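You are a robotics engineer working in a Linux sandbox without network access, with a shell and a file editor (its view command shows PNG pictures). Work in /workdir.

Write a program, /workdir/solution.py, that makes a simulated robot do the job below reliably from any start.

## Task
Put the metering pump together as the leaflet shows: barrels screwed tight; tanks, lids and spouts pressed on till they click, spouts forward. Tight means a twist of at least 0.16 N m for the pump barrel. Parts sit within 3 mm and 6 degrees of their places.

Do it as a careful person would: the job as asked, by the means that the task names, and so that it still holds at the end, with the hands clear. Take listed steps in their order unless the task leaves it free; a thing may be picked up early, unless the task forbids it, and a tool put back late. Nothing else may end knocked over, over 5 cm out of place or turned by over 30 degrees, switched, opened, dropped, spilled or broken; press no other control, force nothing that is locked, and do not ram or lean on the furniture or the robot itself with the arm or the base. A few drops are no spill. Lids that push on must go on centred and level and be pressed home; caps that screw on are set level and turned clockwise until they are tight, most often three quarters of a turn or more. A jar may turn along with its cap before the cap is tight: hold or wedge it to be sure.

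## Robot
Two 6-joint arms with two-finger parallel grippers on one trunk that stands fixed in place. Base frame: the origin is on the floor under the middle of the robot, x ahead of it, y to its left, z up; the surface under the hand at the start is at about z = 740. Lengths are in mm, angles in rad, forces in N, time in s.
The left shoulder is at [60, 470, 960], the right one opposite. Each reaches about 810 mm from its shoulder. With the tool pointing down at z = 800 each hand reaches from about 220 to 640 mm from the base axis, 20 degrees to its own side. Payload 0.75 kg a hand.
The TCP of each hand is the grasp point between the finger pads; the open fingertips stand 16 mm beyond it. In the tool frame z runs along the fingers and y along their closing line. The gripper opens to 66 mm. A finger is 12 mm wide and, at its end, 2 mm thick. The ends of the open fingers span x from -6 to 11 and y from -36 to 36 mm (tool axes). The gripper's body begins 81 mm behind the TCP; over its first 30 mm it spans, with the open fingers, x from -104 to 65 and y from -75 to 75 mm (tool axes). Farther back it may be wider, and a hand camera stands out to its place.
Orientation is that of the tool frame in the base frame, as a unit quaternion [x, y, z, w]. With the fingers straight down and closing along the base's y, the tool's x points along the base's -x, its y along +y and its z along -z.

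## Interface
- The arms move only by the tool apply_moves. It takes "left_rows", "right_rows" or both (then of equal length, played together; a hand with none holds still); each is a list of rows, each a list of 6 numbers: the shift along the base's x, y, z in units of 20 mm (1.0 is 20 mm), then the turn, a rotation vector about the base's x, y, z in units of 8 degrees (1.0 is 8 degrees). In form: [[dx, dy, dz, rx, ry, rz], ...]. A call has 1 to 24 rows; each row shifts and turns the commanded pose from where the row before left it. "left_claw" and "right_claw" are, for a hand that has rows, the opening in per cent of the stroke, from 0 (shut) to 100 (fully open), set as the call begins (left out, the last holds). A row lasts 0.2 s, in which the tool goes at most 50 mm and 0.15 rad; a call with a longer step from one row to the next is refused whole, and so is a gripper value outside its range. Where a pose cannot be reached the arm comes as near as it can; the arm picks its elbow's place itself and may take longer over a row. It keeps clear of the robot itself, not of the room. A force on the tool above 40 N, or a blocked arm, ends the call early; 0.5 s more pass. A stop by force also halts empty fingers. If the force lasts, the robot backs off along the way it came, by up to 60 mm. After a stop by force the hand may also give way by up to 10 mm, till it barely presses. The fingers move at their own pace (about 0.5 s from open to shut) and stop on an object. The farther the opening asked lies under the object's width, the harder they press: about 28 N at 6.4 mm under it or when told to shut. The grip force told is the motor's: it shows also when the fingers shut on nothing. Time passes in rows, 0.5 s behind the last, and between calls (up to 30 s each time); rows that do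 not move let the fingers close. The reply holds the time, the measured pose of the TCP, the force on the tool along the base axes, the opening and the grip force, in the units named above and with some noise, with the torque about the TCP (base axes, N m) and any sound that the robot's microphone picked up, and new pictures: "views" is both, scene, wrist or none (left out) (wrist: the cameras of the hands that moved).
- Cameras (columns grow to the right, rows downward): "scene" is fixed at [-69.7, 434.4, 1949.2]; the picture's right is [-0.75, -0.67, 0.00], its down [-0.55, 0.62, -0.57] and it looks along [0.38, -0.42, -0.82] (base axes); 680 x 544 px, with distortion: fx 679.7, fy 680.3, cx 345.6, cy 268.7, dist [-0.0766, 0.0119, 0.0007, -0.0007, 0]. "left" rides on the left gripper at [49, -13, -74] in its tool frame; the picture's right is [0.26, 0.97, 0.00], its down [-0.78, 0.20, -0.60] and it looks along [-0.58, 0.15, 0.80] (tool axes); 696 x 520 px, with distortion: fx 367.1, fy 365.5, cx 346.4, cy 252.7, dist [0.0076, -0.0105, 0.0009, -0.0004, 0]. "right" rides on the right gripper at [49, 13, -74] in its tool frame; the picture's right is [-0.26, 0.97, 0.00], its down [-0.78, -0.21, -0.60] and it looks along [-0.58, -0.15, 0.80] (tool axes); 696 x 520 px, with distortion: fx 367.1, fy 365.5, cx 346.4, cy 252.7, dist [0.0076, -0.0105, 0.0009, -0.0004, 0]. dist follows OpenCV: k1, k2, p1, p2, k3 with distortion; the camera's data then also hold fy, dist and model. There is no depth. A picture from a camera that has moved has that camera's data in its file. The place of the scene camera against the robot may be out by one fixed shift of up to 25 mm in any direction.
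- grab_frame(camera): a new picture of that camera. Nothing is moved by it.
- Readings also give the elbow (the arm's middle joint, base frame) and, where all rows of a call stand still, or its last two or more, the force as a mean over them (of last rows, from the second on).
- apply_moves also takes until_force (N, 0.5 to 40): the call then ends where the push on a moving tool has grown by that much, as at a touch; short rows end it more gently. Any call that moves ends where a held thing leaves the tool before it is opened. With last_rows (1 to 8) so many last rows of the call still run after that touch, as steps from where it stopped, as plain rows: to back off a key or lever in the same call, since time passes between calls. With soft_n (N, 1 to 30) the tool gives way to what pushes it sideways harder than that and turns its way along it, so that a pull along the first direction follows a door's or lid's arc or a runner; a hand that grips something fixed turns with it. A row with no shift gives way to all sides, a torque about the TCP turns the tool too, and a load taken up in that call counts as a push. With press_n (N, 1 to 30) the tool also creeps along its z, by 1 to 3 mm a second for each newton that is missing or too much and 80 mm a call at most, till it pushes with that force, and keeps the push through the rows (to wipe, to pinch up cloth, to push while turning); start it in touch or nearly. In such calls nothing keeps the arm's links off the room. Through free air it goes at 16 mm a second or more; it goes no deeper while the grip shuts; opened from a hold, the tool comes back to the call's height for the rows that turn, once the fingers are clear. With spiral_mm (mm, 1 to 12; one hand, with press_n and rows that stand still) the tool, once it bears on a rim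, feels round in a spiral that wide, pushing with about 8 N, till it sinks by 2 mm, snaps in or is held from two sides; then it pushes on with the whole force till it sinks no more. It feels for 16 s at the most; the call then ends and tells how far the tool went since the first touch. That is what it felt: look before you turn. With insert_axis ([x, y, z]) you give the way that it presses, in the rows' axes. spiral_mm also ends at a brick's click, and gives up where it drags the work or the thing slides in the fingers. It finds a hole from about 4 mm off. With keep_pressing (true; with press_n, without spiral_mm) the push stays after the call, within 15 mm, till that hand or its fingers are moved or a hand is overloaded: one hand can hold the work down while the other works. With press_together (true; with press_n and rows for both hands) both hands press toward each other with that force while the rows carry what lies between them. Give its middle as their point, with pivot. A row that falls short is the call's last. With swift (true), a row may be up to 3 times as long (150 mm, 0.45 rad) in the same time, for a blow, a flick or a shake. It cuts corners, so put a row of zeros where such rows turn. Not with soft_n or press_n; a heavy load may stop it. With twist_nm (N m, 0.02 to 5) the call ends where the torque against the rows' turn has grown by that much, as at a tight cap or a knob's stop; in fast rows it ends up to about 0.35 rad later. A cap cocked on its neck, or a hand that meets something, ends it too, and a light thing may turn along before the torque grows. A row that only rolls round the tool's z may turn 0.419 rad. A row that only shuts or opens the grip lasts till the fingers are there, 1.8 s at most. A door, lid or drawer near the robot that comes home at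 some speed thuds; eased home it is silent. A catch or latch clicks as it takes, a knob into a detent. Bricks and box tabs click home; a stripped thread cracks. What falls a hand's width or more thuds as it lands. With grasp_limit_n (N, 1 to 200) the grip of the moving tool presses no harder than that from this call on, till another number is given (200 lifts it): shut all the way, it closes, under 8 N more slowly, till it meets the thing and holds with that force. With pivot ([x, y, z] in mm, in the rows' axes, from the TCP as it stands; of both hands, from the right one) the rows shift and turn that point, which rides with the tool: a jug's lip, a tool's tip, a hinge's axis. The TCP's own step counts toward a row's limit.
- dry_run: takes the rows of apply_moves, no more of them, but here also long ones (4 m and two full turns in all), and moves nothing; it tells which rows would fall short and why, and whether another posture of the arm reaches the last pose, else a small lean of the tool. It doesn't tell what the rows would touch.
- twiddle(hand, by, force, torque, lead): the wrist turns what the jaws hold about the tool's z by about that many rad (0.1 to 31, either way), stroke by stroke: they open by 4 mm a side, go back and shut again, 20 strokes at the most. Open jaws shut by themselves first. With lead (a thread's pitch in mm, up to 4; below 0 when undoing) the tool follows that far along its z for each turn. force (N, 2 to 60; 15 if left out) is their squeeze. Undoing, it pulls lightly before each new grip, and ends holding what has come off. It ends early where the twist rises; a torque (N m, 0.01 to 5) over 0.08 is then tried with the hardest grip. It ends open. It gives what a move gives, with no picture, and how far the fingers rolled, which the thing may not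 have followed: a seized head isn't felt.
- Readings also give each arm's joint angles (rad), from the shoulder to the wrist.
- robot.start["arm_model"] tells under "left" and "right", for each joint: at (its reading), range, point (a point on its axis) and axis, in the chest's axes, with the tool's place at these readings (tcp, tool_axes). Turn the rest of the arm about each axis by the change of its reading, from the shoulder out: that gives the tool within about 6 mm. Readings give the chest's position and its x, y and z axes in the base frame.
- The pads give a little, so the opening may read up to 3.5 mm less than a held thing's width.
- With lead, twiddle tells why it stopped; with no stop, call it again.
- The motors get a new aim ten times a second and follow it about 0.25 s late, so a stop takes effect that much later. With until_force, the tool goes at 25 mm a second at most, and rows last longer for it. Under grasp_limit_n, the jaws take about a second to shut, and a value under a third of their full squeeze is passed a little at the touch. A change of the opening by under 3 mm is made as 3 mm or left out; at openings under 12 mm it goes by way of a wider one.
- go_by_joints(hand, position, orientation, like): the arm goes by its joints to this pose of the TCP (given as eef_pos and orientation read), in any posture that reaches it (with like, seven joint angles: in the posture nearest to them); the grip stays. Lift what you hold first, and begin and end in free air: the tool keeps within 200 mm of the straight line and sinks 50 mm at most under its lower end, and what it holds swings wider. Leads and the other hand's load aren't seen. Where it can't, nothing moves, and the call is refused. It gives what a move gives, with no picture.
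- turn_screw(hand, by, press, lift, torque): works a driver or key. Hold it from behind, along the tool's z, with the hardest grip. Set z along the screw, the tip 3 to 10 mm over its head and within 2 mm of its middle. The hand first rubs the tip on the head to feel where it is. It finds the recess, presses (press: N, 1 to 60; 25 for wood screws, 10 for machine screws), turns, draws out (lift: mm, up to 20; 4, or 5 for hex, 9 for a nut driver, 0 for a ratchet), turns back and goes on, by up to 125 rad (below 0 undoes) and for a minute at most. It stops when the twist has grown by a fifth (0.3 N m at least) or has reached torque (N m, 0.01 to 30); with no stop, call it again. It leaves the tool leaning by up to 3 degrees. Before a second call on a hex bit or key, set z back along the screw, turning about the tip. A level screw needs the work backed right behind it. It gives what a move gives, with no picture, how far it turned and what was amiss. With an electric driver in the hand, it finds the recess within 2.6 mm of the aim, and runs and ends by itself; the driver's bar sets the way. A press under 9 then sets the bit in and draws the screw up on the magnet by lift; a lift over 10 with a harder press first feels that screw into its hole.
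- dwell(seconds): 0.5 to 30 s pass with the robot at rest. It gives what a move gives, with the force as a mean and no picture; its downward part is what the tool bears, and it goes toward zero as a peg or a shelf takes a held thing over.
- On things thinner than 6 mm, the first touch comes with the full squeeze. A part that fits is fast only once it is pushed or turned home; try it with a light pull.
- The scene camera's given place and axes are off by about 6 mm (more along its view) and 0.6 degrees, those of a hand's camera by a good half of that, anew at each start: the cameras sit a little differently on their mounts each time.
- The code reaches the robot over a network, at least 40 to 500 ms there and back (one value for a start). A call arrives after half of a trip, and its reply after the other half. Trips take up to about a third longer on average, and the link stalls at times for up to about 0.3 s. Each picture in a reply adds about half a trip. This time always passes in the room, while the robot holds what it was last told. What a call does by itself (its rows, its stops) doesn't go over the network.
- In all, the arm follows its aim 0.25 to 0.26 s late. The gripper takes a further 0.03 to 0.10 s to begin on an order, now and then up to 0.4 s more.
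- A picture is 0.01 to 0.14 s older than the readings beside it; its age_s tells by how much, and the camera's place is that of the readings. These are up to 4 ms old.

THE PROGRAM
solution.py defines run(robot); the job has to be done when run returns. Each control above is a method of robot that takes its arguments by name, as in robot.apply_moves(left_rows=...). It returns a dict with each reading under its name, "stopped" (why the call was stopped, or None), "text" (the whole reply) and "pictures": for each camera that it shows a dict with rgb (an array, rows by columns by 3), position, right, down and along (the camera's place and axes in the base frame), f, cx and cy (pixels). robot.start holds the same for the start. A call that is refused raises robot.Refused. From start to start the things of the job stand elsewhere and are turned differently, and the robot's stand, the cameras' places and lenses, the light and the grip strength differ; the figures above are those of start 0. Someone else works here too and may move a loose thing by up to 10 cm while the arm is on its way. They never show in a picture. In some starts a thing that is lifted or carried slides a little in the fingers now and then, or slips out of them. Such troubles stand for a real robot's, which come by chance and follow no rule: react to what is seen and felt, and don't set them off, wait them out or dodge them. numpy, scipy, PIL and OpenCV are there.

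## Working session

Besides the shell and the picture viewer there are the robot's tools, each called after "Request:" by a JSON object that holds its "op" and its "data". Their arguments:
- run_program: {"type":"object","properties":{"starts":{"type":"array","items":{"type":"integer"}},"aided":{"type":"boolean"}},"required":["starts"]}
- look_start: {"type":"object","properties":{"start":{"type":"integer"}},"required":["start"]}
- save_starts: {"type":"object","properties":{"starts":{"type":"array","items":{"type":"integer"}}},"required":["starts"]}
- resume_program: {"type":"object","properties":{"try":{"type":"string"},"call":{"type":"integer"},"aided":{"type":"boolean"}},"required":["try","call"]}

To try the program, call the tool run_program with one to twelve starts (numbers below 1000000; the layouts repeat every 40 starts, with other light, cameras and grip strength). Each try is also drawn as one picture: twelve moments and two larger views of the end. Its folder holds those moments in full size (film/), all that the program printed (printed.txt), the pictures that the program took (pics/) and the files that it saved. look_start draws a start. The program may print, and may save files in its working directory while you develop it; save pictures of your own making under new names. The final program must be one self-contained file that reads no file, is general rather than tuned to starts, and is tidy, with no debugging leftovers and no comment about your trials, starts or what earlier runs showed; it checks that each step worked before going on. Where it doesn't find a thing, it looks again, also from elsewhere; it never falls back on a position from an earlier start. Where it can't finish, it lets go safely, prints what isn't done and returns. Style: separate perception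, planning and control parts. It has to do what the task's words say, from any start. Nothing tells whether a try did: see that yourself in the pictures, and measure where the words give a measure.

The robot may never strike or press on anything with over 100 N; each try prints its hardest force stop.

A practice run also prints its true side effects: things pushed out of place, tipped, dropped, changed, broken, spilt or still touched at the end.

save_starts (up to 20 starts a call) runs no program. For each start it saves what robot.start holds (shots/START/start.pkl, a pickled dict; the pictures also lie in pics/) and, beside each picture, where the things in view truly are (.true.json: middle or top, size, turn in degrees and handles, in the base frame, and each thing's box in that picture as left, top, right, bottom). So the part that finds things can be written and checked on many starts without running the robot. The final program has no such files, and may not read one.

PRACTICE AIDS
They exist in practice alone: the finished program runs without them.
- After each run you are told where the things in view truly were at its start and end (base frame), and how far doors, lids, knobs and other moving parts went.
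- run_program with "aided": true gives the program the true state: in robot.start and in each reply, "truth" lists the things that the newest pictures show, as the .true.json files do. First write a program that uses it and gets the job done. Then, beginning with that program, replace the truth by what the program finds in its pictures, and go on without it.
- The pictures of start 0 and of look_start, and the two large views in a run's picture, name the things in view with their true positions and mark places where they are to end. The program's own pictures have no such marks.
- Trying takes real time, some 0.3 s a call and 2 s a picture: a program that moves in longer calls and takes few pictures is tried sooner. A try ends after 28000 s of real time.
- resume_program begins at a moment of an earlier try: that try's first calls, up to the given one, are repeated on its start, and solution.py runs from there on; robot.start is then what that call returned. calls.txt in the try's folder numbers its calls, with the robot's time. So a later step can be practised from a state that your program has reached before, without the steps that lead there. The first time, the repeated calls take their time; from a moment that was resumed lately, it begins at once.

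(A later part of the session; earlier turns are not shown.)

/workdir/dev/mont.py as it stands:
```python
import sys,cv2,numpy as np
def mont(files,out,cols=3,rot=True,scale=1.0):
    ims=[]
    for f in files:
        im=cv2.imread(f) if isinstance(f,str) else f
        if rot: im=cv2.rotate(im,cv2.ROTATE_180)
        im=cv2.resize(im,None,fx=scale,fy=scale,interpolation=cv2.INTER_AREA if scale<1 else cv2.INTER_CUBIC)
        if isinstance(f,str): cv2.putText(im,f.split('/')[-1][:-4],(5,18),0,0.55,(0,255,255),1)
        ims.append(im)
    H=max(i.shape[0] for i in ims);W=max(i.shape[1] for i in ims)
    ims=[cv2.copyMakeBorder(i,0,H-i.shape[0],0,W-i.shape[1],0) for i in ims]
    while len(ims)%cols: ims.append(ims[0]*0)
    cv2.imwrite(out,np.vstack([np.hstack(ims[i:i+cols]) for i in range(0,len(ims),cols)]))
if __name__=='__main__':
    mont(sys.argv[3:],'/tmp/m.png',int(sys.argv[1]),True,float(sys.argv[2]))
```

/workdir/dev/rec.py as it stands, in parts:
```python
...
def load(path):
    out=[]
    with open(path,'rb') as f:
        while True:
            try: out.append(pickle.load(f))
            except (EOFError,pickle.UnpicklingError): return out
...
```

Request:
{"op": "run_program", "data": {"starts": [15,20], "aided": true}}

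```text
start 15: the program ran to its end; ended at 705 s after 468 calls; force stops 1, the hardest at 40 N; side effects: none; picture: runs/016_start15/film.png
truly, at the start (base frame, mm): strainer middle [526.0, -303.0, 767.0], turned 102.0 degrees; piston middle [370.0, -250.0, 795.0], turned 90.0 degrees; strainer middle [626.0, -367.0, 767.0], turned 64.0 degrees; piston middle [370.0, -310.0, 795.0], turned 90.0 degrees; yoke middle [430.0, 336.0, 770.0], turned 104.0 degrees; resin tank middle [628.0, 132.0, 797.0], turned -3.0 degrees; tank lid middle [566.0, 313.0, 759.0], turned 36.0 degrees; pump barrel middle [472.0, 142.0, 779.0], turned -92.0 degrees; spout middle [366.0, 358.0, 785.0], turned 173.0 degrees; hardener tank middle [579.0, -431.0, 797.0], turned -157.0 degrees; tank lid middle [508.0, -210.0, 759.0], turned 25.0 degrees; pump barrel middle [493.0, -444.0, 779.0], turned -150.0 degrees; spout middle [563.0, 193.0, 785.0], turned 155.0 degrees; pump base middle [435.0, -50.0, 770.0], turned -90.0 degrees; green carrying board middle [470.0, -50.0, 751.0], turned -90.0 degrees
truly, at the end (base frame, mm): strainer middle [526.0, -303.0, 767.0], turned 102.0 degrees; piston middle [370.0, -250.0, 795.0], turned 90.0 degrees; strainer middle [626.0, -367.0, 767.0], turned 64.0 degrees; piston middle [370.0, -310.0, 795.0], turned 90.0 degrees; yoke middle [430.0, 336.0, 770.0], turned 104.0 degrees; resin tank middle [628.0, 132.0, 797.0], turned -3.0 degrees; tank lid middle [566.0, 313.0, 759.0], turned 36.0 degrees; pump barrel middle [417.0, -4.0, 813.0], turned 144.0 degrees; spout middle [366.0, 358.0, 785.0], turned 173.0 degrees; hardener tank middle [579.0, -431.0, 797.0], turned -157.0 degrees; tank lid middle [508.0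, -210.0, 759.0], turned 25.0 degrees; pump barrel middle [493.0, -444.0, 779.0], turned -150.0 degrees; spout middle [563.0, 193.0, 785.0], turned 155.0 degrees; pump base middle [435.0, -49.0, 770.0], turned -90.0 degrees; green carrying board middle [470.0, -50.0, 751.0], turned -90.0 degrees; pump leaflet middle [825.0, -14.0, 873.0], turned -107.0 degrees
Setback: a place is out of the left arm's reach.
Setback: the left arm was stopped (stopped in row 5 (left hand): the force on the tool passed its limit at 40 N (the readings are from after the stop); the commanded pose is now the measured one).
Setback: the blue barrel has slid in the fingers.
Setback: the blue barrel has slid in the fingers.
Setback: the blue barrel did not come to stand on the board.
Setback: the blue barrel did not come to stand on the board.
Setback: the blue barrel did not come to stand on the board.
Setback: the blue barrel did not come to stand on the board.
Setback: the blue barrel did not come to stand on the board.
Setback: the blue barrel did not come to stand on the board.
Setback: the blue barrel did not come to stand on the board.
Setback: the blue barrel did not come to stand on the board.
Setback: the blue barrel did not come to stand on the board.
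Setback: the blue barrel did not come to stand on the board.
Setback: the blue barrel did not come to stand on the board.
Setback: the blue barrel did not come to stand on the board.
Setback: the blue barrel did not come to stand on the board.
Setback: the blue barrel did not come to stand on the board.
Setback: the blue barrel did not come to stand on the board.
Setback: the blue barrel did not come to stand on the board.
Setback: the blue barrel did not come to stand on the board.
Setback: the blue barrel did not come to stand on the board.
Setback: the blue barrel did not come to stand on the board.
Setback: the blue barrel did not come to stand on the board.
Setback: the blue barrel did not come to stand on the board.
Setback: the blue barrel did not come to stand on the board.
Giving up: the blue barrel did not come to stand on the board.
Setback: the blue barrel did not come to stand on the board.
Setback: the blue barrel did not come to stand on the board.
Setback: the blue barrel did not come to stand on the board.
Setback: the blue barrel did not come to stand on the board.
Not mounted: blue barrel, red barrel, strainer, strainer, resin tank, hardener tank, blue lid, red lid, blue piston, red piston, yoke, spout, spout.

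start 20: the program ran to its end; ended at 1420 s after 690 calls; force stops 0; side effects: none; picture: runs/016_start20/film.png
truly, at the start (base frame, mm): strainer middle [600.0, -399.0, 767.0], turned -77.0 degrees; piston middle [420.0, -250.0, 795.0], turned 90.0 degrees; strainer middle [527.0, -419.0, 767.0], turned -85.0 degrees; piston middle [420.0, -310.0, 795.0], turned 90.0 degrees; yoke middle [513.0, 235.0, 770.0], turned 102.0 degrees; resin tank middle [624.0, 131.0, 797.0], turned -137.0 degrees; tank lid middle [670.0, 272.0, 759.0], turned -7.0 degrees; pump barrel middle [484.0, -194.0, 779.0], turned 0.0 degrees; spout middle [405.0, 325.0, 785.0], turned -155.0 degrees; hardener tank middle [620.0, -213.0, 797.0], turned -175.0 degrees; tank lid middle [539.0, -259.0, 759.0], turned 80.0 degrees; pump barrel middle [478.0, -413.0, 779.0], turned -115.0 degrees; spout middle [563.0, 346.0, 785.0], turned 135.0 degrees; pump base middle [485.0, -50.0, 770.0], turned -90.0 degrees; green carrying board middle [520.0, -50.0, 751.0], turned -90.0 degrees
truly, at the end (base frame, mm): strainer middle [537.0, -5.0, 797.0], turned -107.0 degrees; strainer middle [538.0, -95.0, 797.0], turned -50.0 degrees; piston middle [420.0, -310.0, 795.0], turned 90.0 degrees; yoke middle [513.0, 235.0, 770.0], turned 102.0 degrees; resin tank middle [624.0, 131.0, 797.0], turned -137.0 degrees; tank lid middle [670.0, 272.0, 759.0], turned -7.0 degrees; pump barrel middle [467.0, -5.0, 809.0], turned 75.0 degrees; spout middle [405.0, 325.0, 785.0], turned -155.0 degrees; hardener tank middle [620.0, -213.0, 797.0], turned -175.0 degrees; tank lid middle [539.0, -259.0, 759.0], turned 80.0 degrees; pump barrel middle [467.0, -95.0, 809.0],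 turned -66.0 degrees; spout middle [563.0, 346.0, 785.0], turned 135.0 degrees
Setback: the resin tank is no longer where it was.
Setback: the resin tank is no longer where it was.
Setback: the resin tank is no longer where it was.
Setback: the resin tank is no longer where it was.
Setback: the resin tank is no longer where it was.
Setback: the resin tank is no longer where it was.
Setback: the resin tank is no longer where it was.
Setback: the resin tank is no longer where it was.
Setback: the resin tank is no longer where it was.
Setback: the resin tank is no longer where it was.
Setback: the resin tank is no longer where it was.
Setback: the resin tank is no longer where it was.
Setback: the resin tank is no longer where it was.
Setback: the resin tank is no longer where it was.
Setback: the resin tank is no longer where it was.
Setback: the resin tank is no longer where it was.
Setback: the resin tank is no longer where it was.
Setback: the resin tank is no longer where it was.
Setback: the resin tank is no longer where it was.
Setback: the resin tank is no longer where it was.
Setback: the resin tank is no longer where it was.
Setback: the resin tank is no longer where it was.
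Setback: the resin tank is no longer where it was.
Setback: the resin tank is no longer where it was.
Setback: the resin tank is no longer where it was.
Setback: the resin tank is no longer where it was.
Giving up: the resin tank is no longer where it was.
Not mounted: resin tank, hardener tank, blue lid, red lid, blue piston, red piston, yoke, spout, spout.
```

```bash
cd /workdir; sed -n '31,125p' runs/016_start15/log.txt | cut -c1-230
```

```text
[54] ===== blue barrel 1 0.1 [('left', 10, 32.5, [37, 191, 0]), ('left', 10, 32.5, [-18, 45, 30])]
      t=127 real=151 cpu=44
[57]    refit blue barrel 0.85 0.9 93 True [ 0.02 -0.12  0.21 -0.26 -0.15 -0.01]
[57]    refit resin tank 0.59 0.82 129 True [ 0.54 -0.5  -0.91 -0.07  0.32 -0.01]
[57]    refit blue lid 0.95 0.96 72 True [-0.09 -0.05  0.06 -0.29  0.35  0.  ]
[57]    refit yoke 0.0 0.0 0 False [0. 0. 0. 0. 0. 0.]
[57]    refit spout 0.44 0.68 51 False [-0.05 -0.15 -0.04 -0.04 -0.01  0.04]
[60]    refit blue barrel 0.72 0.77 147 True [-0.18  0.01  0.09 -0.45 -0.22 -0.03]
[63]    reached [ 0.95 -1.48  1.32 -0.33 -0.25  0.19]
[64]     settle [-1.47  0.3  -3.3 ] [0.16 0.21 0.08]
[65]     settle [ 1.2  -0.6   1.29] [0.12 0.22 0.02]
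[66]     settle [ 0.68 -0.19  2.06] [ 0.1  -0.05 -0.  ]
[68]    shut 31.4 32.5 33.0 [ 0.82  0.25  1.77 -0.09  0.11 -0.21]
[69]    standing 0.71 90 [ 0.12 -0.27 -0.23 -0.03  0.18 -0.  ]
[71]       TRUTH pump barrel [38, 192, 51] foot 22.0 tilt 0 yaw -91
[71]    held 0.75 95 [-0.01  0.01  0.02 -0.04 -0.01  0.  ] | moved 0.75 95 [-0.01  0.01  0.03 -0.04 -0.02  0.  ]
[71]   -->  1 [-18.  45.  30.] 0.1
[71]    aside [-22.66 -38.88  34.5 ]
[73]       TRUTH pump barrel [-40, 7, 93] foot 64.0 tilt 0 yaw -77
[73]    held 0.72 85 [ 0.03  0.03 -0.01 -0.03 -0.06 -0.  ] | moved 0.72 85 [ 0.03  0.03 -0.   -0.03 -0.07 -0.  ]
[73]    base 0.93 361 [ 0.47  0.11 -0.57 -0.09 -0.14 -0.01]
[76]       TRUTH pump barrel [-19, 44, 78] foot 48.0 tilt 1 yaw -77
[76]    held 0.7 67 [-0.17  0.1   0.04  0.04  0.14  0.  ] | moved 0.71 68 [-0.1   0.09 -0.01  0.05  0.11  0.  ]
[76]    base 0.97 240 [ 0.23 -0.21  0.2  -0.06 -0.01  0.05]
[78]     settle [ 1.89 -0.76  2.44] [-0.29 -0.48  0.01]
[79]     settle [-0.58  0.84 -2.27] [ 0.04 -0.12  0.16]
[80]     settle [ 0.59 -1.22  1.84] [-0.19 -0.45  0.17]
[81]     settle [1.01 0.44 0.73] [-0.02 -0.2   0.1 ]
[82]     settle [ 1.11 -0.66 -0.85] [-0.08 -0.49  0.06]
[83]     settle [-1.24 -0.58 -1.55] [ 0.12 -0.42  0.23]
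[84]     settle [-0.95 -0.72 -0.17] [-0.16 -0.28  0.1 ]
[85]     settle [-0.6   1.18 -1.43] [ 0.09 -0.26  0.17]
[86]     lower 8.6 [-0.35  0.86  9.72] [ 2.8 -2.6  2.2] 
[87]     lower 6.6 [-0.01  0.56  9.06] [ 0.1 -1.5  2.1] 
[88]     lower 4.6 [0.06 0.63 6.62] [-1.5  1.2  2.8] 
[89]     lower 2.6 [-0.13  0.51  5.41] [0.3 0.2 6. ] 
[90]     lower 0.6 [0.09 0.32 5.3 ] [ 4.1 -8.7 12.4] 
[91]     turn 30 torque 0.00 [-0.61  0.5   5.29] [-11.   14.1 -14.8] 31.4 
[92]     turn 60 torque 0.02 [-0.04  0.43  4.89] [-15.1  17.5   2.5] 31.4 
[93]     turn 90 torque 0.03 [-0.36  0.29  4.82] [-17.2  21.2   2.9] 31.4 
[94]     turn 110 torque 0.06 [-0.44  0.47  4.74] [-16.5  17.    1.5] 31.4 
[98]     settle [-2.16  3.85 -9.47] [0.96 0.63 0.07]
[98] TROUBLE a place is out of the left arm's reach
      t=235 real=248 cpu=46
[100]       TRUTH pump barrel [-18, 45, 63] foot 34.0 tilt 0 yaw 175
[100]    held 0.02 3 [ 0.7   0.44  1.26  0.5  -0.77 -0.02] | moved 0.12 12 [ 12.96   9.54 -10.05  12.77 -18.01  -0.41]
[100]   -->  1 [-17.41  44.96  29.48] 0.1
[100]    aside [-22.63 -38.9   34.5 ]
[101] TROUBLE the left arm was stopped (stopped in row 5 (left hand): the force on the tool passed its limit at 40 N (the readings are from after the stop); the commanded pose is now the measured one)
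      t=240 real=255 cpu=47
[102]    held 0.02 3 [-0.21 -0.13  0.28 -0.18  0.23 -0.  ] | moved 0.04 6 [-8.91 -6.58  0.08 -8.07 10.99 -0.04]
[102]   -->  1 [-17.41  44.96  29.48] 0.1
[102]    aside [-22.63 -38.9   34.5 ]
[104]    held 0.04 6 [-0.12  0.23 -0.91  0.12  0.21  0.01] | moved 0.05 8 [-15.59   9.61  -6.29  12.35  20.77   0.44]
[104]    base 0.68 305 [-0.4   0.92 -0.31 -0.1  -0.14  0.08]
[107]    held 0.21 26 [ 1.21 -0.67 -3.67 -0.92 -1.45 -0.02] | moved 0.7 72 [ -0.89   0.61 -15.48  -0.08   0.08  -0.  ]
[107] TROUBLE the blue barrel has slid in the fingers
      t=251 real=268 cpu=48
[109]    held 0.18 21 [ 1.22 -1.54 -2.69 -1.22 -1.15  0.02] | moved 0.68 77 [ -5.68   0.62 -13.63   1.64   5.6    0.27]
[109]   -->  1 [-17.88  45.83  29.57] 0.1
[109]    aside [-23.   -38.68  34.5 ]
[111]    held 0.03 5 [ 0.89  0.54  0.3   0.29 -0.59  0.01] | moved 0.07 8 [-26.69  15.12   6.91  12.    20.63   0.87]
[111]    base 0.76 382 [-0.03 -0.17 -0.19 -0.14 -0.1   0.02]
[114]    held 0.17 21 [ 0.56 -0.33 -1.83 -0.28 -0.43 -0.01] | moved 0.73 71 [ -1.09   0.53 -16.53   0.     0.05  -0.03]
[114] TROUBLE the blue barrel has slid in the fingers
      t=263 real=279 cpu=50
[116]    held 0.23 24 [ 0.05  1.63 -0.82  0.86  0.02  0.01] | moved 0.73 65 [ -0.27   1.43 -13.4    0.27  -0.15  -0.01]
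[116]   -->  None [ 43. 160.   0.] 0.0
[118]    held 0.02 2 [ 2.45 -3.2   1.63 -1.66 -1.33 -0.03] | moved 0.02 3 [ 4.67 -5.03  0.47 -2.64 -2.48 -0.07]
[121]     lower 1.4 [-2.03 -0.76  2.34] [ 2.7 -2.7  3.3] 
[122]     lower -0.6 [-1.52 -1.22  1.74] [ 0.7 -0.9  3. ] 
[123]     lower -2.6 [-1.27 -1.06  0.16] [ 1.6 -2.1  3.8] 
[124]     lower -4.6 [-1.49 -0.94 -0.96] [ 0.8 -0.5  3.7] 
[125]     lower -6.6 [-2.31 -0.26 -3.5 ] [ 1.7 -1.5  3. ] 
[126]     lower -8.6 [-1.71 -0.78 -5.56] [ 1.2 -2.5  3.3] 
[127]     lower -10.6 [-1.79 -0.81 -7.5 ] [ 2.  -1.7  3.8] 
[127] TROUBLE the blue barrel did not come to stand on the board
      t=281 real=300 cpu=52
[129]    held 0.0 0 [0. 0. 0. 0. 0. 0.] | moved 0.03 4 [ 14.15 -14.32   0.95  -7.77  -7.7   -0.28]
[129]   -->  None [ 43. 160.   0.] 0.0
[131]    held 0.0 0 [ 0.01 -0.01  0.   -0.   -0.   -0.  ] | moved 0.02 3 [ 4.82 -5.28  0.51 -2.77 -2.56 -0.07]
[134]     lower -0.8 [ 0.62 -0.01  1.01] [ 1.7 -2.6  3.2] 
[135]     lower -2.8 [0.87 0.18 0.11] [ 1.5 -2.   2.9] 
[136]     lower -4.8 [ 0.84 -0.1  -0.69] [ 1.5 -2.5  4.1] 
[137]     lower -6.8 [ 1.41 -0.67 -2.91] [ 0.9 -1.8  4.4] 
[138]     lower -8.8 [ 1.39 -0.51 -4.67] [ 0.3 -0.4  2.5] 
[139]     lower -10.8 [ 0.6  -0.69 -7.61] [ 0.1 -0.2  3. ] 
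[139] TROUBLE the blue barrel did not come to stand on the board
      t=297 real=314 cpu=53
[141]    held 0.0 0 [0. 0. 0. 0. 0. 0.] | moved 0.02 3 [ 9.49 -9.37  0.02 -5.13 -5.18 -0.19]
[141]   -->  None [ 43. 160.   0.] 0.0
[143]    held 0.02 3 [ 0.87 -1.07  0.53 -0.56 -0.47 -0.01] | moved 0.02 3 [ 1.49 -1.51  0.12 -0.8  -0.79 -0.03]
[146]     lower 4.6 [ 0.74 -1.21  4.16] [ 1.5 -2.3  3.3] 
[147]     lower 2.6 [ 0.08 -0.87  1.18] [-1.4  0.7  3.6] 
[148]     lower 0.6 [ 1.06 -1.86  0.05] [ 1.8 -1.6  3.7] 
```

```bash
cd /workdir && grep -v "turn [0-9]* torque -\?0.0" runs/016_start20/log.txt | sed -n '31,200p' | cut -c1-200
```

```text
[54] ===== blue barrel 1 0.3 [('right', 20, 32.5, [0, -143, 0]), ('right', 20, 32.5, [-18, 45, 30])]
      t=127 real=150 cpu=42
[56]    refit blue barrel 0.82 0.86 93 True [-0.48 -0.14 -0.14  0.12 -0.01  0.01]
[56]    refit hardener tank 0.73 0.89 105 True [-0.08  0.29 -0.26 -0.19  0.19  0.  ]
[56]    refit red lid 0.92 0.93 47 True [-0.66 -0.09  0.13 -0.02 -0.16 -0.  ]
[56]    refit blue piston 0.48 0.56 106 True [-0.41 -0.32 -0.03 -0.1  -0.13 -0.  ]
[56]    refit red piston 0.49 0.53 108 True [-0.52  0.51 -0.06  0.19 -0.04  0.  ]
[59]    refit blue barrel 0.76 0.8 163 True [-0.15 -0.53  0.16  0.12 -0.16  0.02]
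[62]    reached [-0.09 -0.31 -0.39  0.11  0.04  0.23]
[64]    shut 32.1 32.5 33.0 [ 1.24 -0.42  0.02  0.04 -0.3  -0.1 ]
[65]    standing 0.67 91 [ 0.89  0.06  0.13 -0.05 -0.17 -0.  ]
[67]       TRUTH pump barrel [1, -145, 55] foot 26.0 tilt 1 yaw 0
[67]    held 0.76 103 [ 0.    0.01 -0.03 -0.01  0.01 -0.  ] | moved 0.76 103 [ 0.    0.01 -0.03 -0.01  0.02 -0.01]
[67]   -->  1 [-18.  45.  30.] 0.2
[67]    aside [-43.44  11.74  34.5 ]
[69]       TRUTH pump barrel [-63, 55, 92] foot 62.0 tilt 1 yaw 75
[69]    held 0.78 104 [ 0.02 -0.06 -0.08 -0.04  0.07  0.  ] | moved 0.78 104 [ 0.02 -0.06 -0.09 -0.05  0.07  0.05]
[69]    base 0.87 299 [ 0.2  -0.02  0.03  0.06 -0.04  0.04]
[72]       TRUTH pump barrel [-19, 44, 77] foot 47.0 tilt 0 yaw 75
[72]    held 0.72 83 [ 0.08 -0.03 -0.12 -0.06  0.01  0.  ] | moved 0.72 83 [ 0.09 -0.02 -0.12 -0.06  0.01  0.  ]
[72]    base 0.93 214 [ 0.02  0.06  0.12  0.02  0.02 -0.04]
[74]     settle [-0.88 -0.66 -1.59] [ 0.03 -0.07  0.09]
[75]     settle [-0.41 -0.23  0.16] [0.02 0.13 0.05]
[76]     settle [0.16 0.57 0.17] [0.06 0.12 0.01]
[77]     settle [-0.46 -0.54 -0.49] [0.04 0.02 0.1 ]
[78]     settle [-0.55 -0.26 -0.94] [-0.04  0.2   0.06]
[79]     settle [-0.16  0.12  0.48] [0.06 0.21 0.1 ]
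[80]     lower 10.5 [-0.49 -0.3  11.34] [0.5 2.1 2.5] 
[81]     lower 8.5 [-0.42 -0.01  9.67] [2.3 3.2 2.5] 
[82]     lower 6.5 [-0.21 -0.18  7.04] [1.7 0.7 2.4] 
[83]     lower 4.5 [0.15 0.02 5.73] [2.2 3.  2.4] 
[84]     lower 2.5 [-0.1   0.01  4.83] [0.6 0.6 7.1] 
[85]     lower 0.5 [0.01 0.14 4.76] [0.9 0.3 9.7] 
[165]     turn 1025 torque 0.10 [-0.32 -0.06 -0.01] [14.  15.6 -3.5] 31.4 
[167]     turn 1085 torque 0.44 [-0.68  0.06  0.25] [-11.6 -16.4  -0.2] 31.9 
[170]     settle [-0.89  0.92  0.95] [-0.04  0.31  0.07]
[171]     settle [-0.6  -1.06 -1.99] [-0.21  0.26  0.12]
[172]     settle [-0.47 -1.84 -2.7 ] [-0.48  0.38  0.05]
[173]     settle [0.62 0.8  0.88] [-0.2   0.33  0.22]
[176]     turn 1105 torque 0.48 [ 0.51 -0.42  0.4 ] [-6.4 -8.9 -1.7] 31.7 
[178]       TRUTH pump barrel [-18, 45, 59] foot 30.0 tilt 0 yaw 75
[178]    refit blue barrel 0.72 0.75 114 True [-0.43 -0.32  0.17 -0.07 -0.26 -0.  ]
[181]    refit blue barrel 0.65 0.68 99 True [-0.64 -0.39  0.29 -0.09 -0.21 -0.  ]
[181] ===== red barrel -1 0.0 [('right', 0, 28.5, [-7, -362, -1]), ('right', 0, 28.5, [-17, -45, 30])]
      t=390 real=420 cpu=45
[185]    refit red barrel 0.85 0.88 82 True [-0.54  0.2   0.05  0.1   0.04  0.  ]
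[185]    refit strainer 0.53 0.64 34 True [-1.09 -0.05 -0.04  0.04  0.   -0.  ]
[185]    refit strainer 0.45 0.72 37 True [-1.19  0.18 -0.1  -0.02 -0.11  0.  ]
[185]    refit red lid 0.78 0.96 10 False [-1.56 -0.33 -0.08 -0.02 -0.04  0.  ]
[185]    refit blue piston 0.6 0.75 25 False [-1.41 -0.41 -0.08  0.22 -0.15 -0.  ]
[185]    refit red piston 0.66 0.69 76 True [-1.5  -0.25  0.08  0.16 -0.11  0.  ]
[188]    refit red barrel 0.65 0.67 121 True [-0.41  0.    0.52  0.13 -0.25  0.  ]
[190]    reached [ 0.54 -0.16  0.14  0.    0.17 -0.14]
[192]    shut 27.7 28.5 33.0 [ 0.53 -0.01 -0.24  0.03  0.08 -0.11]
[193]    standing 0.72 70 [ 0.25 -0.01 -0.07 -0.12 -0.18 -0.  ]
[195]       TRUTH pump barrel [-5, -362, 55] foot 26.0 tilt 0 yaw -115
[195]    held 0.77 75 [-0.05  0.05  0.02  0.06  0.05  0.  ] | moved 0.77 75 [-0.05  0.05  0.02  0.06  0.05  0.  ]
[195]   -->  -1 [-17.78 -45.    30.09] 0.0
[195]    aside [-38.93  22.58  34.5 ]
[198]       TRUTH pump barrel [-58, -23, 93] foot 64.0 tilt 1 yaw -70
[198]    held 0.72 70 [-0.12 -0.04  0.05  0.01  0.08 -0.  ] | moved 0.72 71 [-0.09 -0.04 -0.14 -0.2   0.22  0.02]
[198]    base 0.86 353 [-0.41  0.13 -0.5   0.12 -0.03  0.11]
[201]       TRUTH pump barrel [-20, -47, 72] foot 42.0 tilt 1 yaw -69
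[201]    held 0.66 41 [-0.26 -0.08  0.06 -0.04  0.23 -0.  ] | moved 0.61 49 [-1.9  -2.38 -0.33 -3.67  2.93  0.06]
[201]    base 0.84 329 [ 0.17  0.2  -0.08  0.03 -0.05 -0.07]
[203]     settle [0.83 1.63 2.03] [ 0.11 -0.24  0.15]
[204]     settle [-0.01 -0.55 -0.83] [ 0.25 -0.22  0.14]
[205]     settle [-0.09 -0.34 -0.37] [ 0.26 -0.22  0.15]
[206]     lower 9.6 [-0.55 -0.72 10.26] [-6.  -4.8  2.6] 
[207]     lower 7.6 [-0.49 -0.63  8.51] [-2.7 -0.8  1.9] 
[208]     lower 5.6 [-0.19 -0.43  6.91] [-1.2 -1.   1.9] 
[209]     lower 3.6 [ 0.05 -0.25  5.53] [ 7.   6.3 10.6] 
[210]     lower 1.6 [ 0.08 -0.22  5.45] [ 5.8  7.3 11.9] 
[219]     settle [ 0.33 -0.53 -2.  ] [-0.23  0.28  0.06]
[278]     turn 1065 torque 0.14 [-0.53  0.54  1.13] [-14.3 -12.3   1.8] 27.6 
[283]     turn 1085 torque 0.26 [0.1  0.05 0.08] [-0.5  0.8  5.4] 27.6 
[285]       TRUTH pump barrel [-18, -45, 59] foot 30.0 tilt 0 yaw -66
[285]    refit red barrel 0.7 0.71 91 True [ 0.22  0.2   0.55  0.29 -0.3  -0.  ]
[288]    refit red barrel 0.64 0.66 77 True [-0.1  -0.28  0.91 -0.13  0.44  0.  ]
[288] ===== strainer 1 2.6 [('right', 30, 12, [114, -348, 0]), ('right', 30, 12, [51, 45, 29])]
      t=599 real=634 cpu=48
[291]    refit strainer 0.45 0.81 9 False [-0.98 -0.29 -0.02  0.01 -0.04  0.  ]
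[291]    refit strainer 0.38 0.6 47 True [-0.49 -0.   -0.11  0.22 -0.25 -0.  ]
[291]    refit hardener tank 0.0 0.0 0 False [0. 0. 0. 0. 0. 0.]
[291]    refit red lid 0.92 0.94 47 True [-1.26 -0.06  0.12  0.19  0.08 -0.  ]
[294]    refit strainer 0.59 0.81 88 True [-0.26  0.    0.02  0.42 -0.51 -0.  ]
[296]    reached [ 1.68  0.5   1.31 -0.12 -0.38 -0.19]
[297]     settle [-1.96  1.18 -1.8 ] [-0.1   0.23  0.11]
[298]     settle [ 1.39 -0.51  0.41] [-0.02 -0.05  0.26]
[299]     settle [-0.14 -0.02  0.26] [-0.06  0.17  0.28]
[301]    shut 10.6 12 33.0 [ 0.65 -0.51  0.25 -0.03  0.13  0.15]
[302]    standing 0.82 50 [ 0.22 -0.05  0.54 -0.17 -0.63 -0.01]
[304]       TRUTH strainer [115, -349, 41] foot 24.0 tilt 0 yaw -77
[304]    held 0.86 52 [ 0.02  0.11  0.04  0.36 -0.31 -0.  ] | moved 0.89 54 [-0.07  0.05  0.18  0.51 -0.48 -0.01]
[304]   -->  1 [51.92 45.32 29.61] 2.2
[304]    aside [ 0.   0.  35.7]
[307]       TRUTH strainer [50, 45, 81] foot 64.0 tilt 1 yaw -107
[307]    held 0.92 57 [ 0.12  0.17 -0.06  0.42 -0.64 -0.01] | moved 0.92 57 [-0.09  0.17  0.24  0.59 -1.14 -0.02]
[307]    base 0.86 198 [ 0.89 -0.17  0.06 -0.   -0.12 -0.07]
[310]       TRUTH strainer [52, 43, 63] foot 46.0 tilt 2 yaw -107
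[310]    held 0.83 41 [ 0.27  0.17 -0.06  0.4  -1.01 -0.  ] | moved 0.83 40 [ 0.14  0.19  0.27  0.66 -1.71 -0.  ]
[310]    base 0.85 193 [ 0.06 -0.56 -0.02 -0.03 -0.02  0.06]
[312]     settle [-0.59  1.93 -1.43] [-0.03 -0.15  0.04]
[313]     settle [0.89 0.71 2.58] [ 0.06 -0.31  0.02]
[314]     settle [ 1.03 -0.2   0.32] [ 0.37 -0.24 -0.11]
[315]     settle [-0.4  -0.83 -0.87] [ 0.   -0.11 -0.01]
[316]     settle [-0.5   0.43  0.05] [ 0.11 -0.33  0.04]
[317]     settle [0.68 0.67 2.03] [ 0.51 -0.44 -0.  ]
[318]     settle [ 0.33 -0.7  -1.86] [ 0.26 -0.26  0.05]
[319]     settle [ 1.26 -0.11  2.23] [ 0.46 -0.46  0.08]
[320]     lower 13.4 [ 0.99 -0.01 12.77] [3.3 2.4 2.7] 
[321]     lower 11.4 [ 0.91 -0.54 10.91] [-7.1 -6.   3.2] 
[322]     lower 9.4 [ 1.09 -0.05 10.82] [-4.4 -2.5  4.9] 
[323]     lower 7.4 [ 1.04  0.24 10.7 ] [-8.4 -7.5  6.4] 
[324]       TRUTH strainer [53, 45, 57] foot 39.0 tilt 2 yaw -107
[324]    held 0.8 34 [ 0.13  0.18 -0.01  0.32 -0.73 -0.01] | moved 0.77 32 [-0.04  0.15  0.13  0.32 -0.78 -0.04]
[324]    base 0.85 163 [ 0.16  0.26 -0.11  0.01 -0.    0.02]
[324]    standing 0.78 32 [-0.03  0.03  0.05  0.15 -0.1  -0.  ]
[324]    missed [ 0.62  0.17 10.83]
[327]     settle [-0.53 -0.22 -3.19] [-0.3  -0.02 -0.01]
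[328]     settle [-0.75 -0.05 -1.3 ] [-0.38  0.32  0.13]
[329]     settle [0.48 0.59 3.08] [ 0.1  -0.21  0.01]
[330]     settle [0.82 1.17 2.17] [ 0.08 -0.25  0.09]
[331]     settle [-0.16  0.49  0.15] [ 0.14 -0.23  0.09]
[332]     settle [ 0.32 -0.11  0.81] [ 0.19 -0.22  0.12]
[333]     lower 12.0 [-0.34 -0.92 10.76] [3.3 5.3 2.8] 
[334]     lower 10.0 [-0.27 -0.72 10.57] [-2.9 -2.6  3.7] 
[335]     lower 8.0 [-0.25 -0.61  7.24] [-4.4 -3.8  3. ] 
[336]     lower 6.0 [-0.39 -0.46  4.41] [-11.4 -11.2   1.5] 
[337]     lower 4.0 [-0.37 -0.4   3.9 ] [2.4 3.6 3.3] 
[338]     lower 2.0 [-0.26 -0.46  2.64] [3.  3.5 3.3] 
[339]     lower 0.0 [-0.07 -0.61  1.35] [-1.9  0.   4.9] 
[340]     lower -2.0 [ 0.11 -0.29  1.27] [-0.6  1.7  5.7] 
[341]     lower -4.0 [ 0.26 -0.1   1.25] [-9.2 -9.   7.6] 
[345]       TRUTH strainer [52, 45, 47] foot 30.0 tilt 0 yaw -107
[345]    refit strainer 0.82 0.9 68 True [-0.78 -0.25  0.57 -0.1  -0.49 -0.  ]
[345] ===== strainer -1 0.4 [('right', 10, 12, [41, -368, 0]), ('right', 10, 12, [53, -45, 30])]
      t=696 real=726 cpu=51
[349]    refit strainer 0.4 0.62 47 True [-0.91 -0.33 -0.15  0.29 -0.38  0.01]
[349]    refit red lid 0.94 0.95 65 True [-1.59 -0.41  0.49  0.14 -0.12 -0.  ]
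[349]    refit red piston 0.0 0.0 0 False [0. 0. 0. 0. 0. 0.]
[352]    refit strainer 0.58 0.8 84 True [-0.52 -0.33  0.15  0.18 -0.08 -0.  ]
[354]    reached [-1.22  1.1  -0.95  0.26  0.07 -0.14]
[356]    shut 10.4 12 33.1 [-1.23  0.05 -1.51  0.11 -0.   -0.1 ]
[357]    standing 0.88 45 [ 0.3  -0.17 -0.01 -0.41 -0.52 -0.  ]
[359]       TRUTH strainer [44, -370, 43] foot 26.0 tilt 0 yaw -84
[359]    held 0.91 47 [-0.   -0.01  0.1  -0.17 -0.23  0.  ] | moved 0.92 47 [-0.05  0.02  0.23 -0.15 -0.36  0.04]
[359]   -->  -1 [ 53.08 -45.04  30.07] 0.6
[359]    aside [ 0.   0.  35.7]
[362]       TRUTH strainer [52, -45, 80] foot 63.0 tilt 1 yaw -51
[362]    held 0.81 36 [-0.    0.3  -0.12  0.28  0.05  0.01] | moved 0.85 38 [ 0.29  0.4  -0.73  0.08  0.36  0.01]
[362]    base 0.88 250 [-0.71  0.2  -0.05  0.05 -0.06 -0.02]
[365]       TRUTH strainer [52, -45, 66] foot 48.0 tilt 1 yaw -51
[365]    held 0.83 31 [-0.01  0.19 -0.13  0.07  0.06  0.01] | moved 0.84 31 [ 0.08  0.22 -0.24  0.09  0.03  0.04]
[365]    base 0.84 216 [ 0.02 -0.03 -0.    0.   -0.01 -0.02]
[367]     settle [0.05 0.62 1.23] [-0.01 -0.22  0.23]
[368]     settle [ 0.39 -0.17  0.74] [ 0.03 -0.13  0.29]
[369]     settle [ 0.33 -0.36  0.32] [-0.03 -0.24  0.19]
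[370]     settle [ 0.2   0.2  -0.75] [-0.12 -0.12  0.14]
[371]     lower 10.4 [ 0.28  0.41 11.14] [3.1 1.9 3.6] 
[372]     lower 8.4 [ 0.01 -0.22  8.4 ] [3.7 2.7 2.9] 
[373]     lower 6.4 [-0.23 -0.24  5.71] [-1.3 -0.9  2.8] 
[374]     lower 4.4 [ 0.09 -0.32  3.59] [-0.6 -0.9  1.9] 
[375]     lower 2.4 [ 0.09 -0.4   1.01] [1.5 1.7 4.9] 
[376]     lower 0.4 [ 0.21 -0.28  1.03] [0.2 0.4 6.2] 
[377]     lower -1.6 [ 0.73 -0.1   0.82] [ 7.7  6.9 11.2] 
[378]     lower -3.6 [0.75 0.11 0.82] [ 3.6  2.2 10.5] 
[382]       TRUTH strainer [53, -45, 47] foot 30.0 tilt 0 yaw -50
[382]    refit strainer 0.64 0.74 67 True [-0.53 -0.08  1.34 -0.42  0.31 -0.  ]
[382] ===== resin tank 1 0.5 [('left', 35, 56, [139, 180, 0]), ('left', 35, 56, [52, 45, 30])]
```

```bash
cd /workdir && grep -n "resin tank" runs/016_start20/log.txt | head -20 | cut -c1-200; awk '/\[382\] =====/{f=1} f' runs/016_start20/log.txt | head -24 | cut -c1-200; cat dev/pic.py
```

```text
15:[54]   found resin tank 0.78
276:[382] ===== resin tank 1 0.5 [('left', 35, 56, [139, 180, 0]), ('left', 35, 56, [52, 45, 30])]
278:[387]    refit resin tank 0.62 0.85 217 True [ 0.18 -0.24 -0.13 -0.11 -0.12  0.  ]
281:[389]    refit resin tank 0.0 0.78 171 True [-0.05 -0.11 -0.41 -0.09  0.1   0.  ]
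282:[389] TROUBLE the resin tank is no longer where it was
284:[397]   found resin tank 0.75
285:[397] ===== resin tank 1 0.5 [('left', 35, 56, [139, 180, 0]), ('left', 35, 56, [52, 45, 30])]
287:[399]    refit resin tank 0.65 0.85 216 True [ 0.5   0.38 -0.64  0.08 -0.04  0.  ]
290:[401]    refit resin tank 0.0 0.77 166 True [ 0.12  0.15 -0.45  0.05  0.1  -0.  ]
291:[401] TROUBLE the resin tank is no longer where it was
293:[409]   found resin tank 0.72
294:[409] ===== resin tank 1 0.5 [('left', 35, 56, [139, 180, 0]), ('left', 35, 56, [52, 45, 30])]
296:[411]    refit resin tank 0.62 0.84 217 True [ 0.21  0.01 -0.6  -0.11  0.02 -0.  ]
299:[413]    refit resin tank 0.11 0.78 178 True [ 0.16 -0.27 -0.61 -0.06  0.06 -0.  ]
300:[413] TROUBLE the resin tank is no longer where it was
302:[421]   found resin tank 0.76
303:[421] ===== resin tank 1 0.5 [('left', 35, 56, [139, 180, 0]), ('left', 35, 56, [52, 45, 30])]
305:[423]    refit resin tank 0.62 0.86 216 True [ 0.19  0.21 -0.26  0.09 -0.07  0.  ]
308:[425]    refit resin tank 0.0 0.77 169 True [ 0.17  0.03 -0.26  0.1   0.07 -0.  ]
309:[425] TROUBLE the resin tank is no longer where it was
[382] ===== resin tank 1 0.5 [('left', 35, 56, [139, 180, 0]), ('left', 35, 56, [52, 45, 30])]
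      t=756 real=783 cpu=53
[387]    refit resin tank 0.62 0.85 217 True [ 0.18 -0.24 -0.13 -0.11 -0.12  0.  ]
[387]    refit blue lid 0.94 0.96 62 True [-0.27  0.05 -0.06 -0.32  0.1   0.01]
[387]    refit yoke 0.0 0.0 0 False [0. 0. 0. 0. 0. 0.]
[389]    refit resin tank 0.0 0.78 171 True [-0.05 -0.11 -0.41 -0.09  0.1   0.  ]
[389] TROUBLE the resin tank is no longer where it was
      t=776 real=796 cpu=54
[397]   found resin tank 0.75
[397] ===== resin tank 1 0.5 [('left', 35, 56, [139, 180, 0]), ('left', 35, 56, [52, 45, 30])]
      t=795 real=809 cpu=55
[399]    refit resin tank 0.65 0.85 216 True [ 0.5   0.38 -0.64  0.08 -0.04  0.  ]
[399]    refit blue lid 0.93 0.95 62 True [-0.17  0.42 -0.1  -0.29  0.26  0.01]
[399]    refit yoke 0.0 0.0 0 False [0. 0. 0. 0. 0. 0.]
[401]    refit resin tank 0.0 0.77 166 True [ 0.12  0.15 -0.45  0.05  0.1  -0.  ]
[401] TROUBLE the resin tank is no longer where it was
      t=802 real=814 cpu=55
[409]   found resin tank 0.72
[409] ===== resin tank 1 0.5 [('left', 35, 56, [139, 180, 0]), ('left', 35, 56, [52, 45, 30])]
      t=820 real=828 cpu=56
[411]    refit resin tank 0.62 0.84 217 True [ 0.21  0.01 -0.6  -0.11  0.02 -0.  ]
[411]    refit blue lid 0.94 0.96 63 True [-0.18  0.31 -0.08 -0.29  0.26  0.01]
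[411]    refit yoke 0.0 0.0 0 False [0. 0. 0. 0. 0. 0.]
[413]    refit resin tank 0.11 0.78 178 True [ 0.16 -0.27 -0.61 -0.06  0.06 -0.  ]
"pic.py run n n n ... : montage of the pictures of calls"
from rec import *
from mont import mont
C=load(f'/workdir/runs/{sys.argv[1]}/calls.pkl'); ims=[]
for n in map(int,sys.argv[2:]):
    while not C[n][2]['pictures']: n-=1
    for c,p in decode(C[n][2])['pictures'].items():
        im=np.ascontiguousarray((255*(p['rgb'][:,:,::-1]/255)**0.8).astype(np.uint8)); im=cv2.rotate(im,cv2.ROTATE_180) if c!='scene' else im; cv2.putText(im,str(n),(5,25),0,0.9,(0,255,255),2); ims.append(im)
mont(ims,'/tmp/m.png',min(len(ims),2 if len(ims)<5 else 3),False,1.0 if len(ims)<5 else 0.75)
```

```bash
cd /workdir/dev && python - <<'E'
from rec import *
c=load('/workdir/runs/016_start15/calls.pkl')
for n in range(76,100):
    name,kw,d=c[n]
    rows=np.array(kw['left_rows'])
    print(n,len(rows),'t',d['t'],'sum',rows.sum(0)*[20,20,20,8,8,8],'q',np.array(d['left_joint angles'])[[0,1,3,4,5,6]].round(3).tolist(),d['left_eef_pos'])
print(c[97][2]['text'])
E
```

```text
76 1 t 196.8 sum [0. 0. 0. 0. 0. 0.] q [0.953, 0.899, 0.86, -0.087, 1.239, 0.475] [418.7, -5.4, 846.7]
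77 4 t 198.5 sum [ 4.27 -2.4  17.6  -2.12 -2.12  0.02] q [0.949, 0.888, 0.913, -0.093, 1.185, 0.478] [419.1, -3.0, 837.8]
78 6 t 200.3 sum [ -2.     1.96 -24.68   2.13   1.38   0.06] q [0.953, 0.892, 0.894, -0.099, 1.192, 0.483] [421.3, -5.3, 841.6]
79 6 t 202.1 sum [-1.9   0.79 -2.48  0.01 -0.   -0.01] q [0.953, 0.894, 0.906, -0.098, 1.187, 0.487] [419.1, -3.9, 836.9]
80 6 t 203.8 sum [ 0.41 -0.6   1.6   0.   -0.01 -0.  ] q [0.955, 0.894, 0.894, -0.101, 1.194, 0.489] [420.0, -5.8, 841.0]
81 6 t 205.6 sum [-0.36  0.74 -1.12  0.01 -0.01 -0.01] q [0.951, 0.895, 0.894, -0.099, 1.196, 0.483] [420.6, -4.3, 839.9]
82 6 t 207.3 sum [-0.6  -0.26 -0.44  0.   -0.01 -0.01] q [0.955, 0.897, 0.897, -0.103, 1.189, 0.487] [420.5, -5.3, 838.3]
83 6 t 209.1 sum [-0.56  0.34  0.41  0.01 -0.01 -0.01] q [0.958, 0.895, 0.902, -0.105, 1.189, 0.494] [418.2, -5.4, 837.6]
84 6 t 210.9 sum [ 0.62  0.28  0.78  0.01 -0.01 -0.  ] q [0.955, 0.892, 0.904, -0.099, 1.187, 0.489] [418.6, -5.3, 839.0]
85 6 t 212.6 sum [ 0.47  0.36  0.09  0.01 -0.01 -0.  ] q [0.955, 0.89, 0.909, -0.101, 1.187, 0.489] [419.0, -3.6, 837.7]
86 1 t 213.4 sum [ 0.01  0.01 -2.   -0.    0.   -0.  ] q [0.955, 0.892, 0.911, -0.101, 1.182, 0.489] [419.2, -3.8, 836.9]
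87 1 t 214.2 sum [ 0.01  0.01 -2.   -0.    0.   -0.  ] q [0.953, 0.892, 0.911, -0.101, 1.18, 0.49] [419.5, -4.1, 836.2]
88 1 t 214.9 sum [ 0.01  0.01 -2.   -0.    0.   -0.  ] q [0.953, 0.897, 0.911, -0.101, 1.176, 0.49] [419.6, -4.0, 833.8]
89 1 t 215.7 sum [ 0.01  0.01 -2.   -0.    0.   -0.  ] q [0.953, 0.899, 0.913, -0.101, 1.173, 0.49] [419.4, -4.1, 832.6]
90 1 t 216.4 sum [ 0.01  0.01 -2.   -0.    0.   -0.  ] q [0.953, 0.899, 0.913, -0.101, 1.171, 0.49] [419.6, -4.2, 832.5]
91 5 t 218.1 sum [  4.54  -8.17  30.82  -1.44  -1.86 -30.13] q [0.922, 0.894, 0.918, 0.009, 1.164, -0.098] [418.6, -5.1, 832.3]
92 5 t 219.6 sum [ -4.03   3.64 -26.35   2.35   1.6  -30.01] q [0.892, 0.929, 0.855, 0.106, 1.23, -0.679] [418.1, -5.3, 831.9]
93 4 t 221.0 sum [ -1.1    0.44   0.03   0.35   0.06 -30.  ] q [0.873, 1.026, 0.663, 0.161, 1.41, -1.211] [417.2, -5.5, 831.8]
94 3 t 222.1 sum [ -0.62   0.63   0.06   0.24   0.03 -19.99] q [0.869, 1.131, 0.459, 0.169, 1.571, -1.534] [416.7, -5.1, 831.8]
95 2 t 224.1 sum [0. 0. 0. 0. 0. 0.] q [0.869, 1.131, 0.457, 0.169, 1.573, -1.538] [416.4, -4.8, 831.6]
96 24 t 229.7 sum [  2.99  -1.91   1.93  -3.96   2.07 111.88] q [0.951, 0.916, 0.876, -0.101, 1.194, 0.52] [422.3, -6.3, 833.5]
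97 14 t 233.1 sum [-0.25  2.52  0.48 -1.33  0.02 63.29] q [0.984, 1.145, 0.428, -0.199, 1.576, 1.627] [422.7, -5.3, 833.5]
98 6 t 234.9 sum [-1.98  5.67 -8.73  0.41  0.7   0.11] q [0.983, 1.112, 0.538, -0.188, 1.524, 1.635] [417.8, 1.3, 820.3]
99 9 t 237.3 sum [ 1.06 -1.19 49.03 -1.63 -1.1  -0.05] q [0.981, 1.094, 0.475, -0.19, 1.604, 1.621] [418.1, 2.6, 848.5]
t: 233.1
left_eef_pos: [422.7, -5.3, 833.5]
left_orientation: [-0.315, 0.944, 0.029, 0.095]
left_wrist_force: [-10.5, 14.9, 0.1]
left_wrist_torque: [-0.25, -0.07, -0.05]
left_gripper_width: 46.4
left_finger_force: 0.1
left_joint angles: [0.984, 1.145, 0.0, 0.428, -0.199, 1.576, 1.627]
left_elbow: [224.8, 222.0, 1030.0]
right_eef_pos: [372.8, -570.7, 1094.8]
right_orientation: [0.15, 0.989, -0.001, 0.001]
right_wrist_force: [0.3, -0.5, -0.5]
right_wrist_torque: [0.02, -0.03, 0.01]
right_gripper_width: 65.9
right_finger_force: 0.0
right_joint angles: [-0.311, -0.098, 0.0, 1.569, -0.002, 1.67, -0.009]
right_elbow: [88.0, -479.2, 1263.8]
left joints allow a turn about the tool's z of: [4.538, -1.396]
chest position: [-0.0, -0.1, 960.1]
chest axes: [[1.0, 0.0, 0.0], [0.0, 1.0, 0.0], [0.0, 0.0, 1.0]]
```

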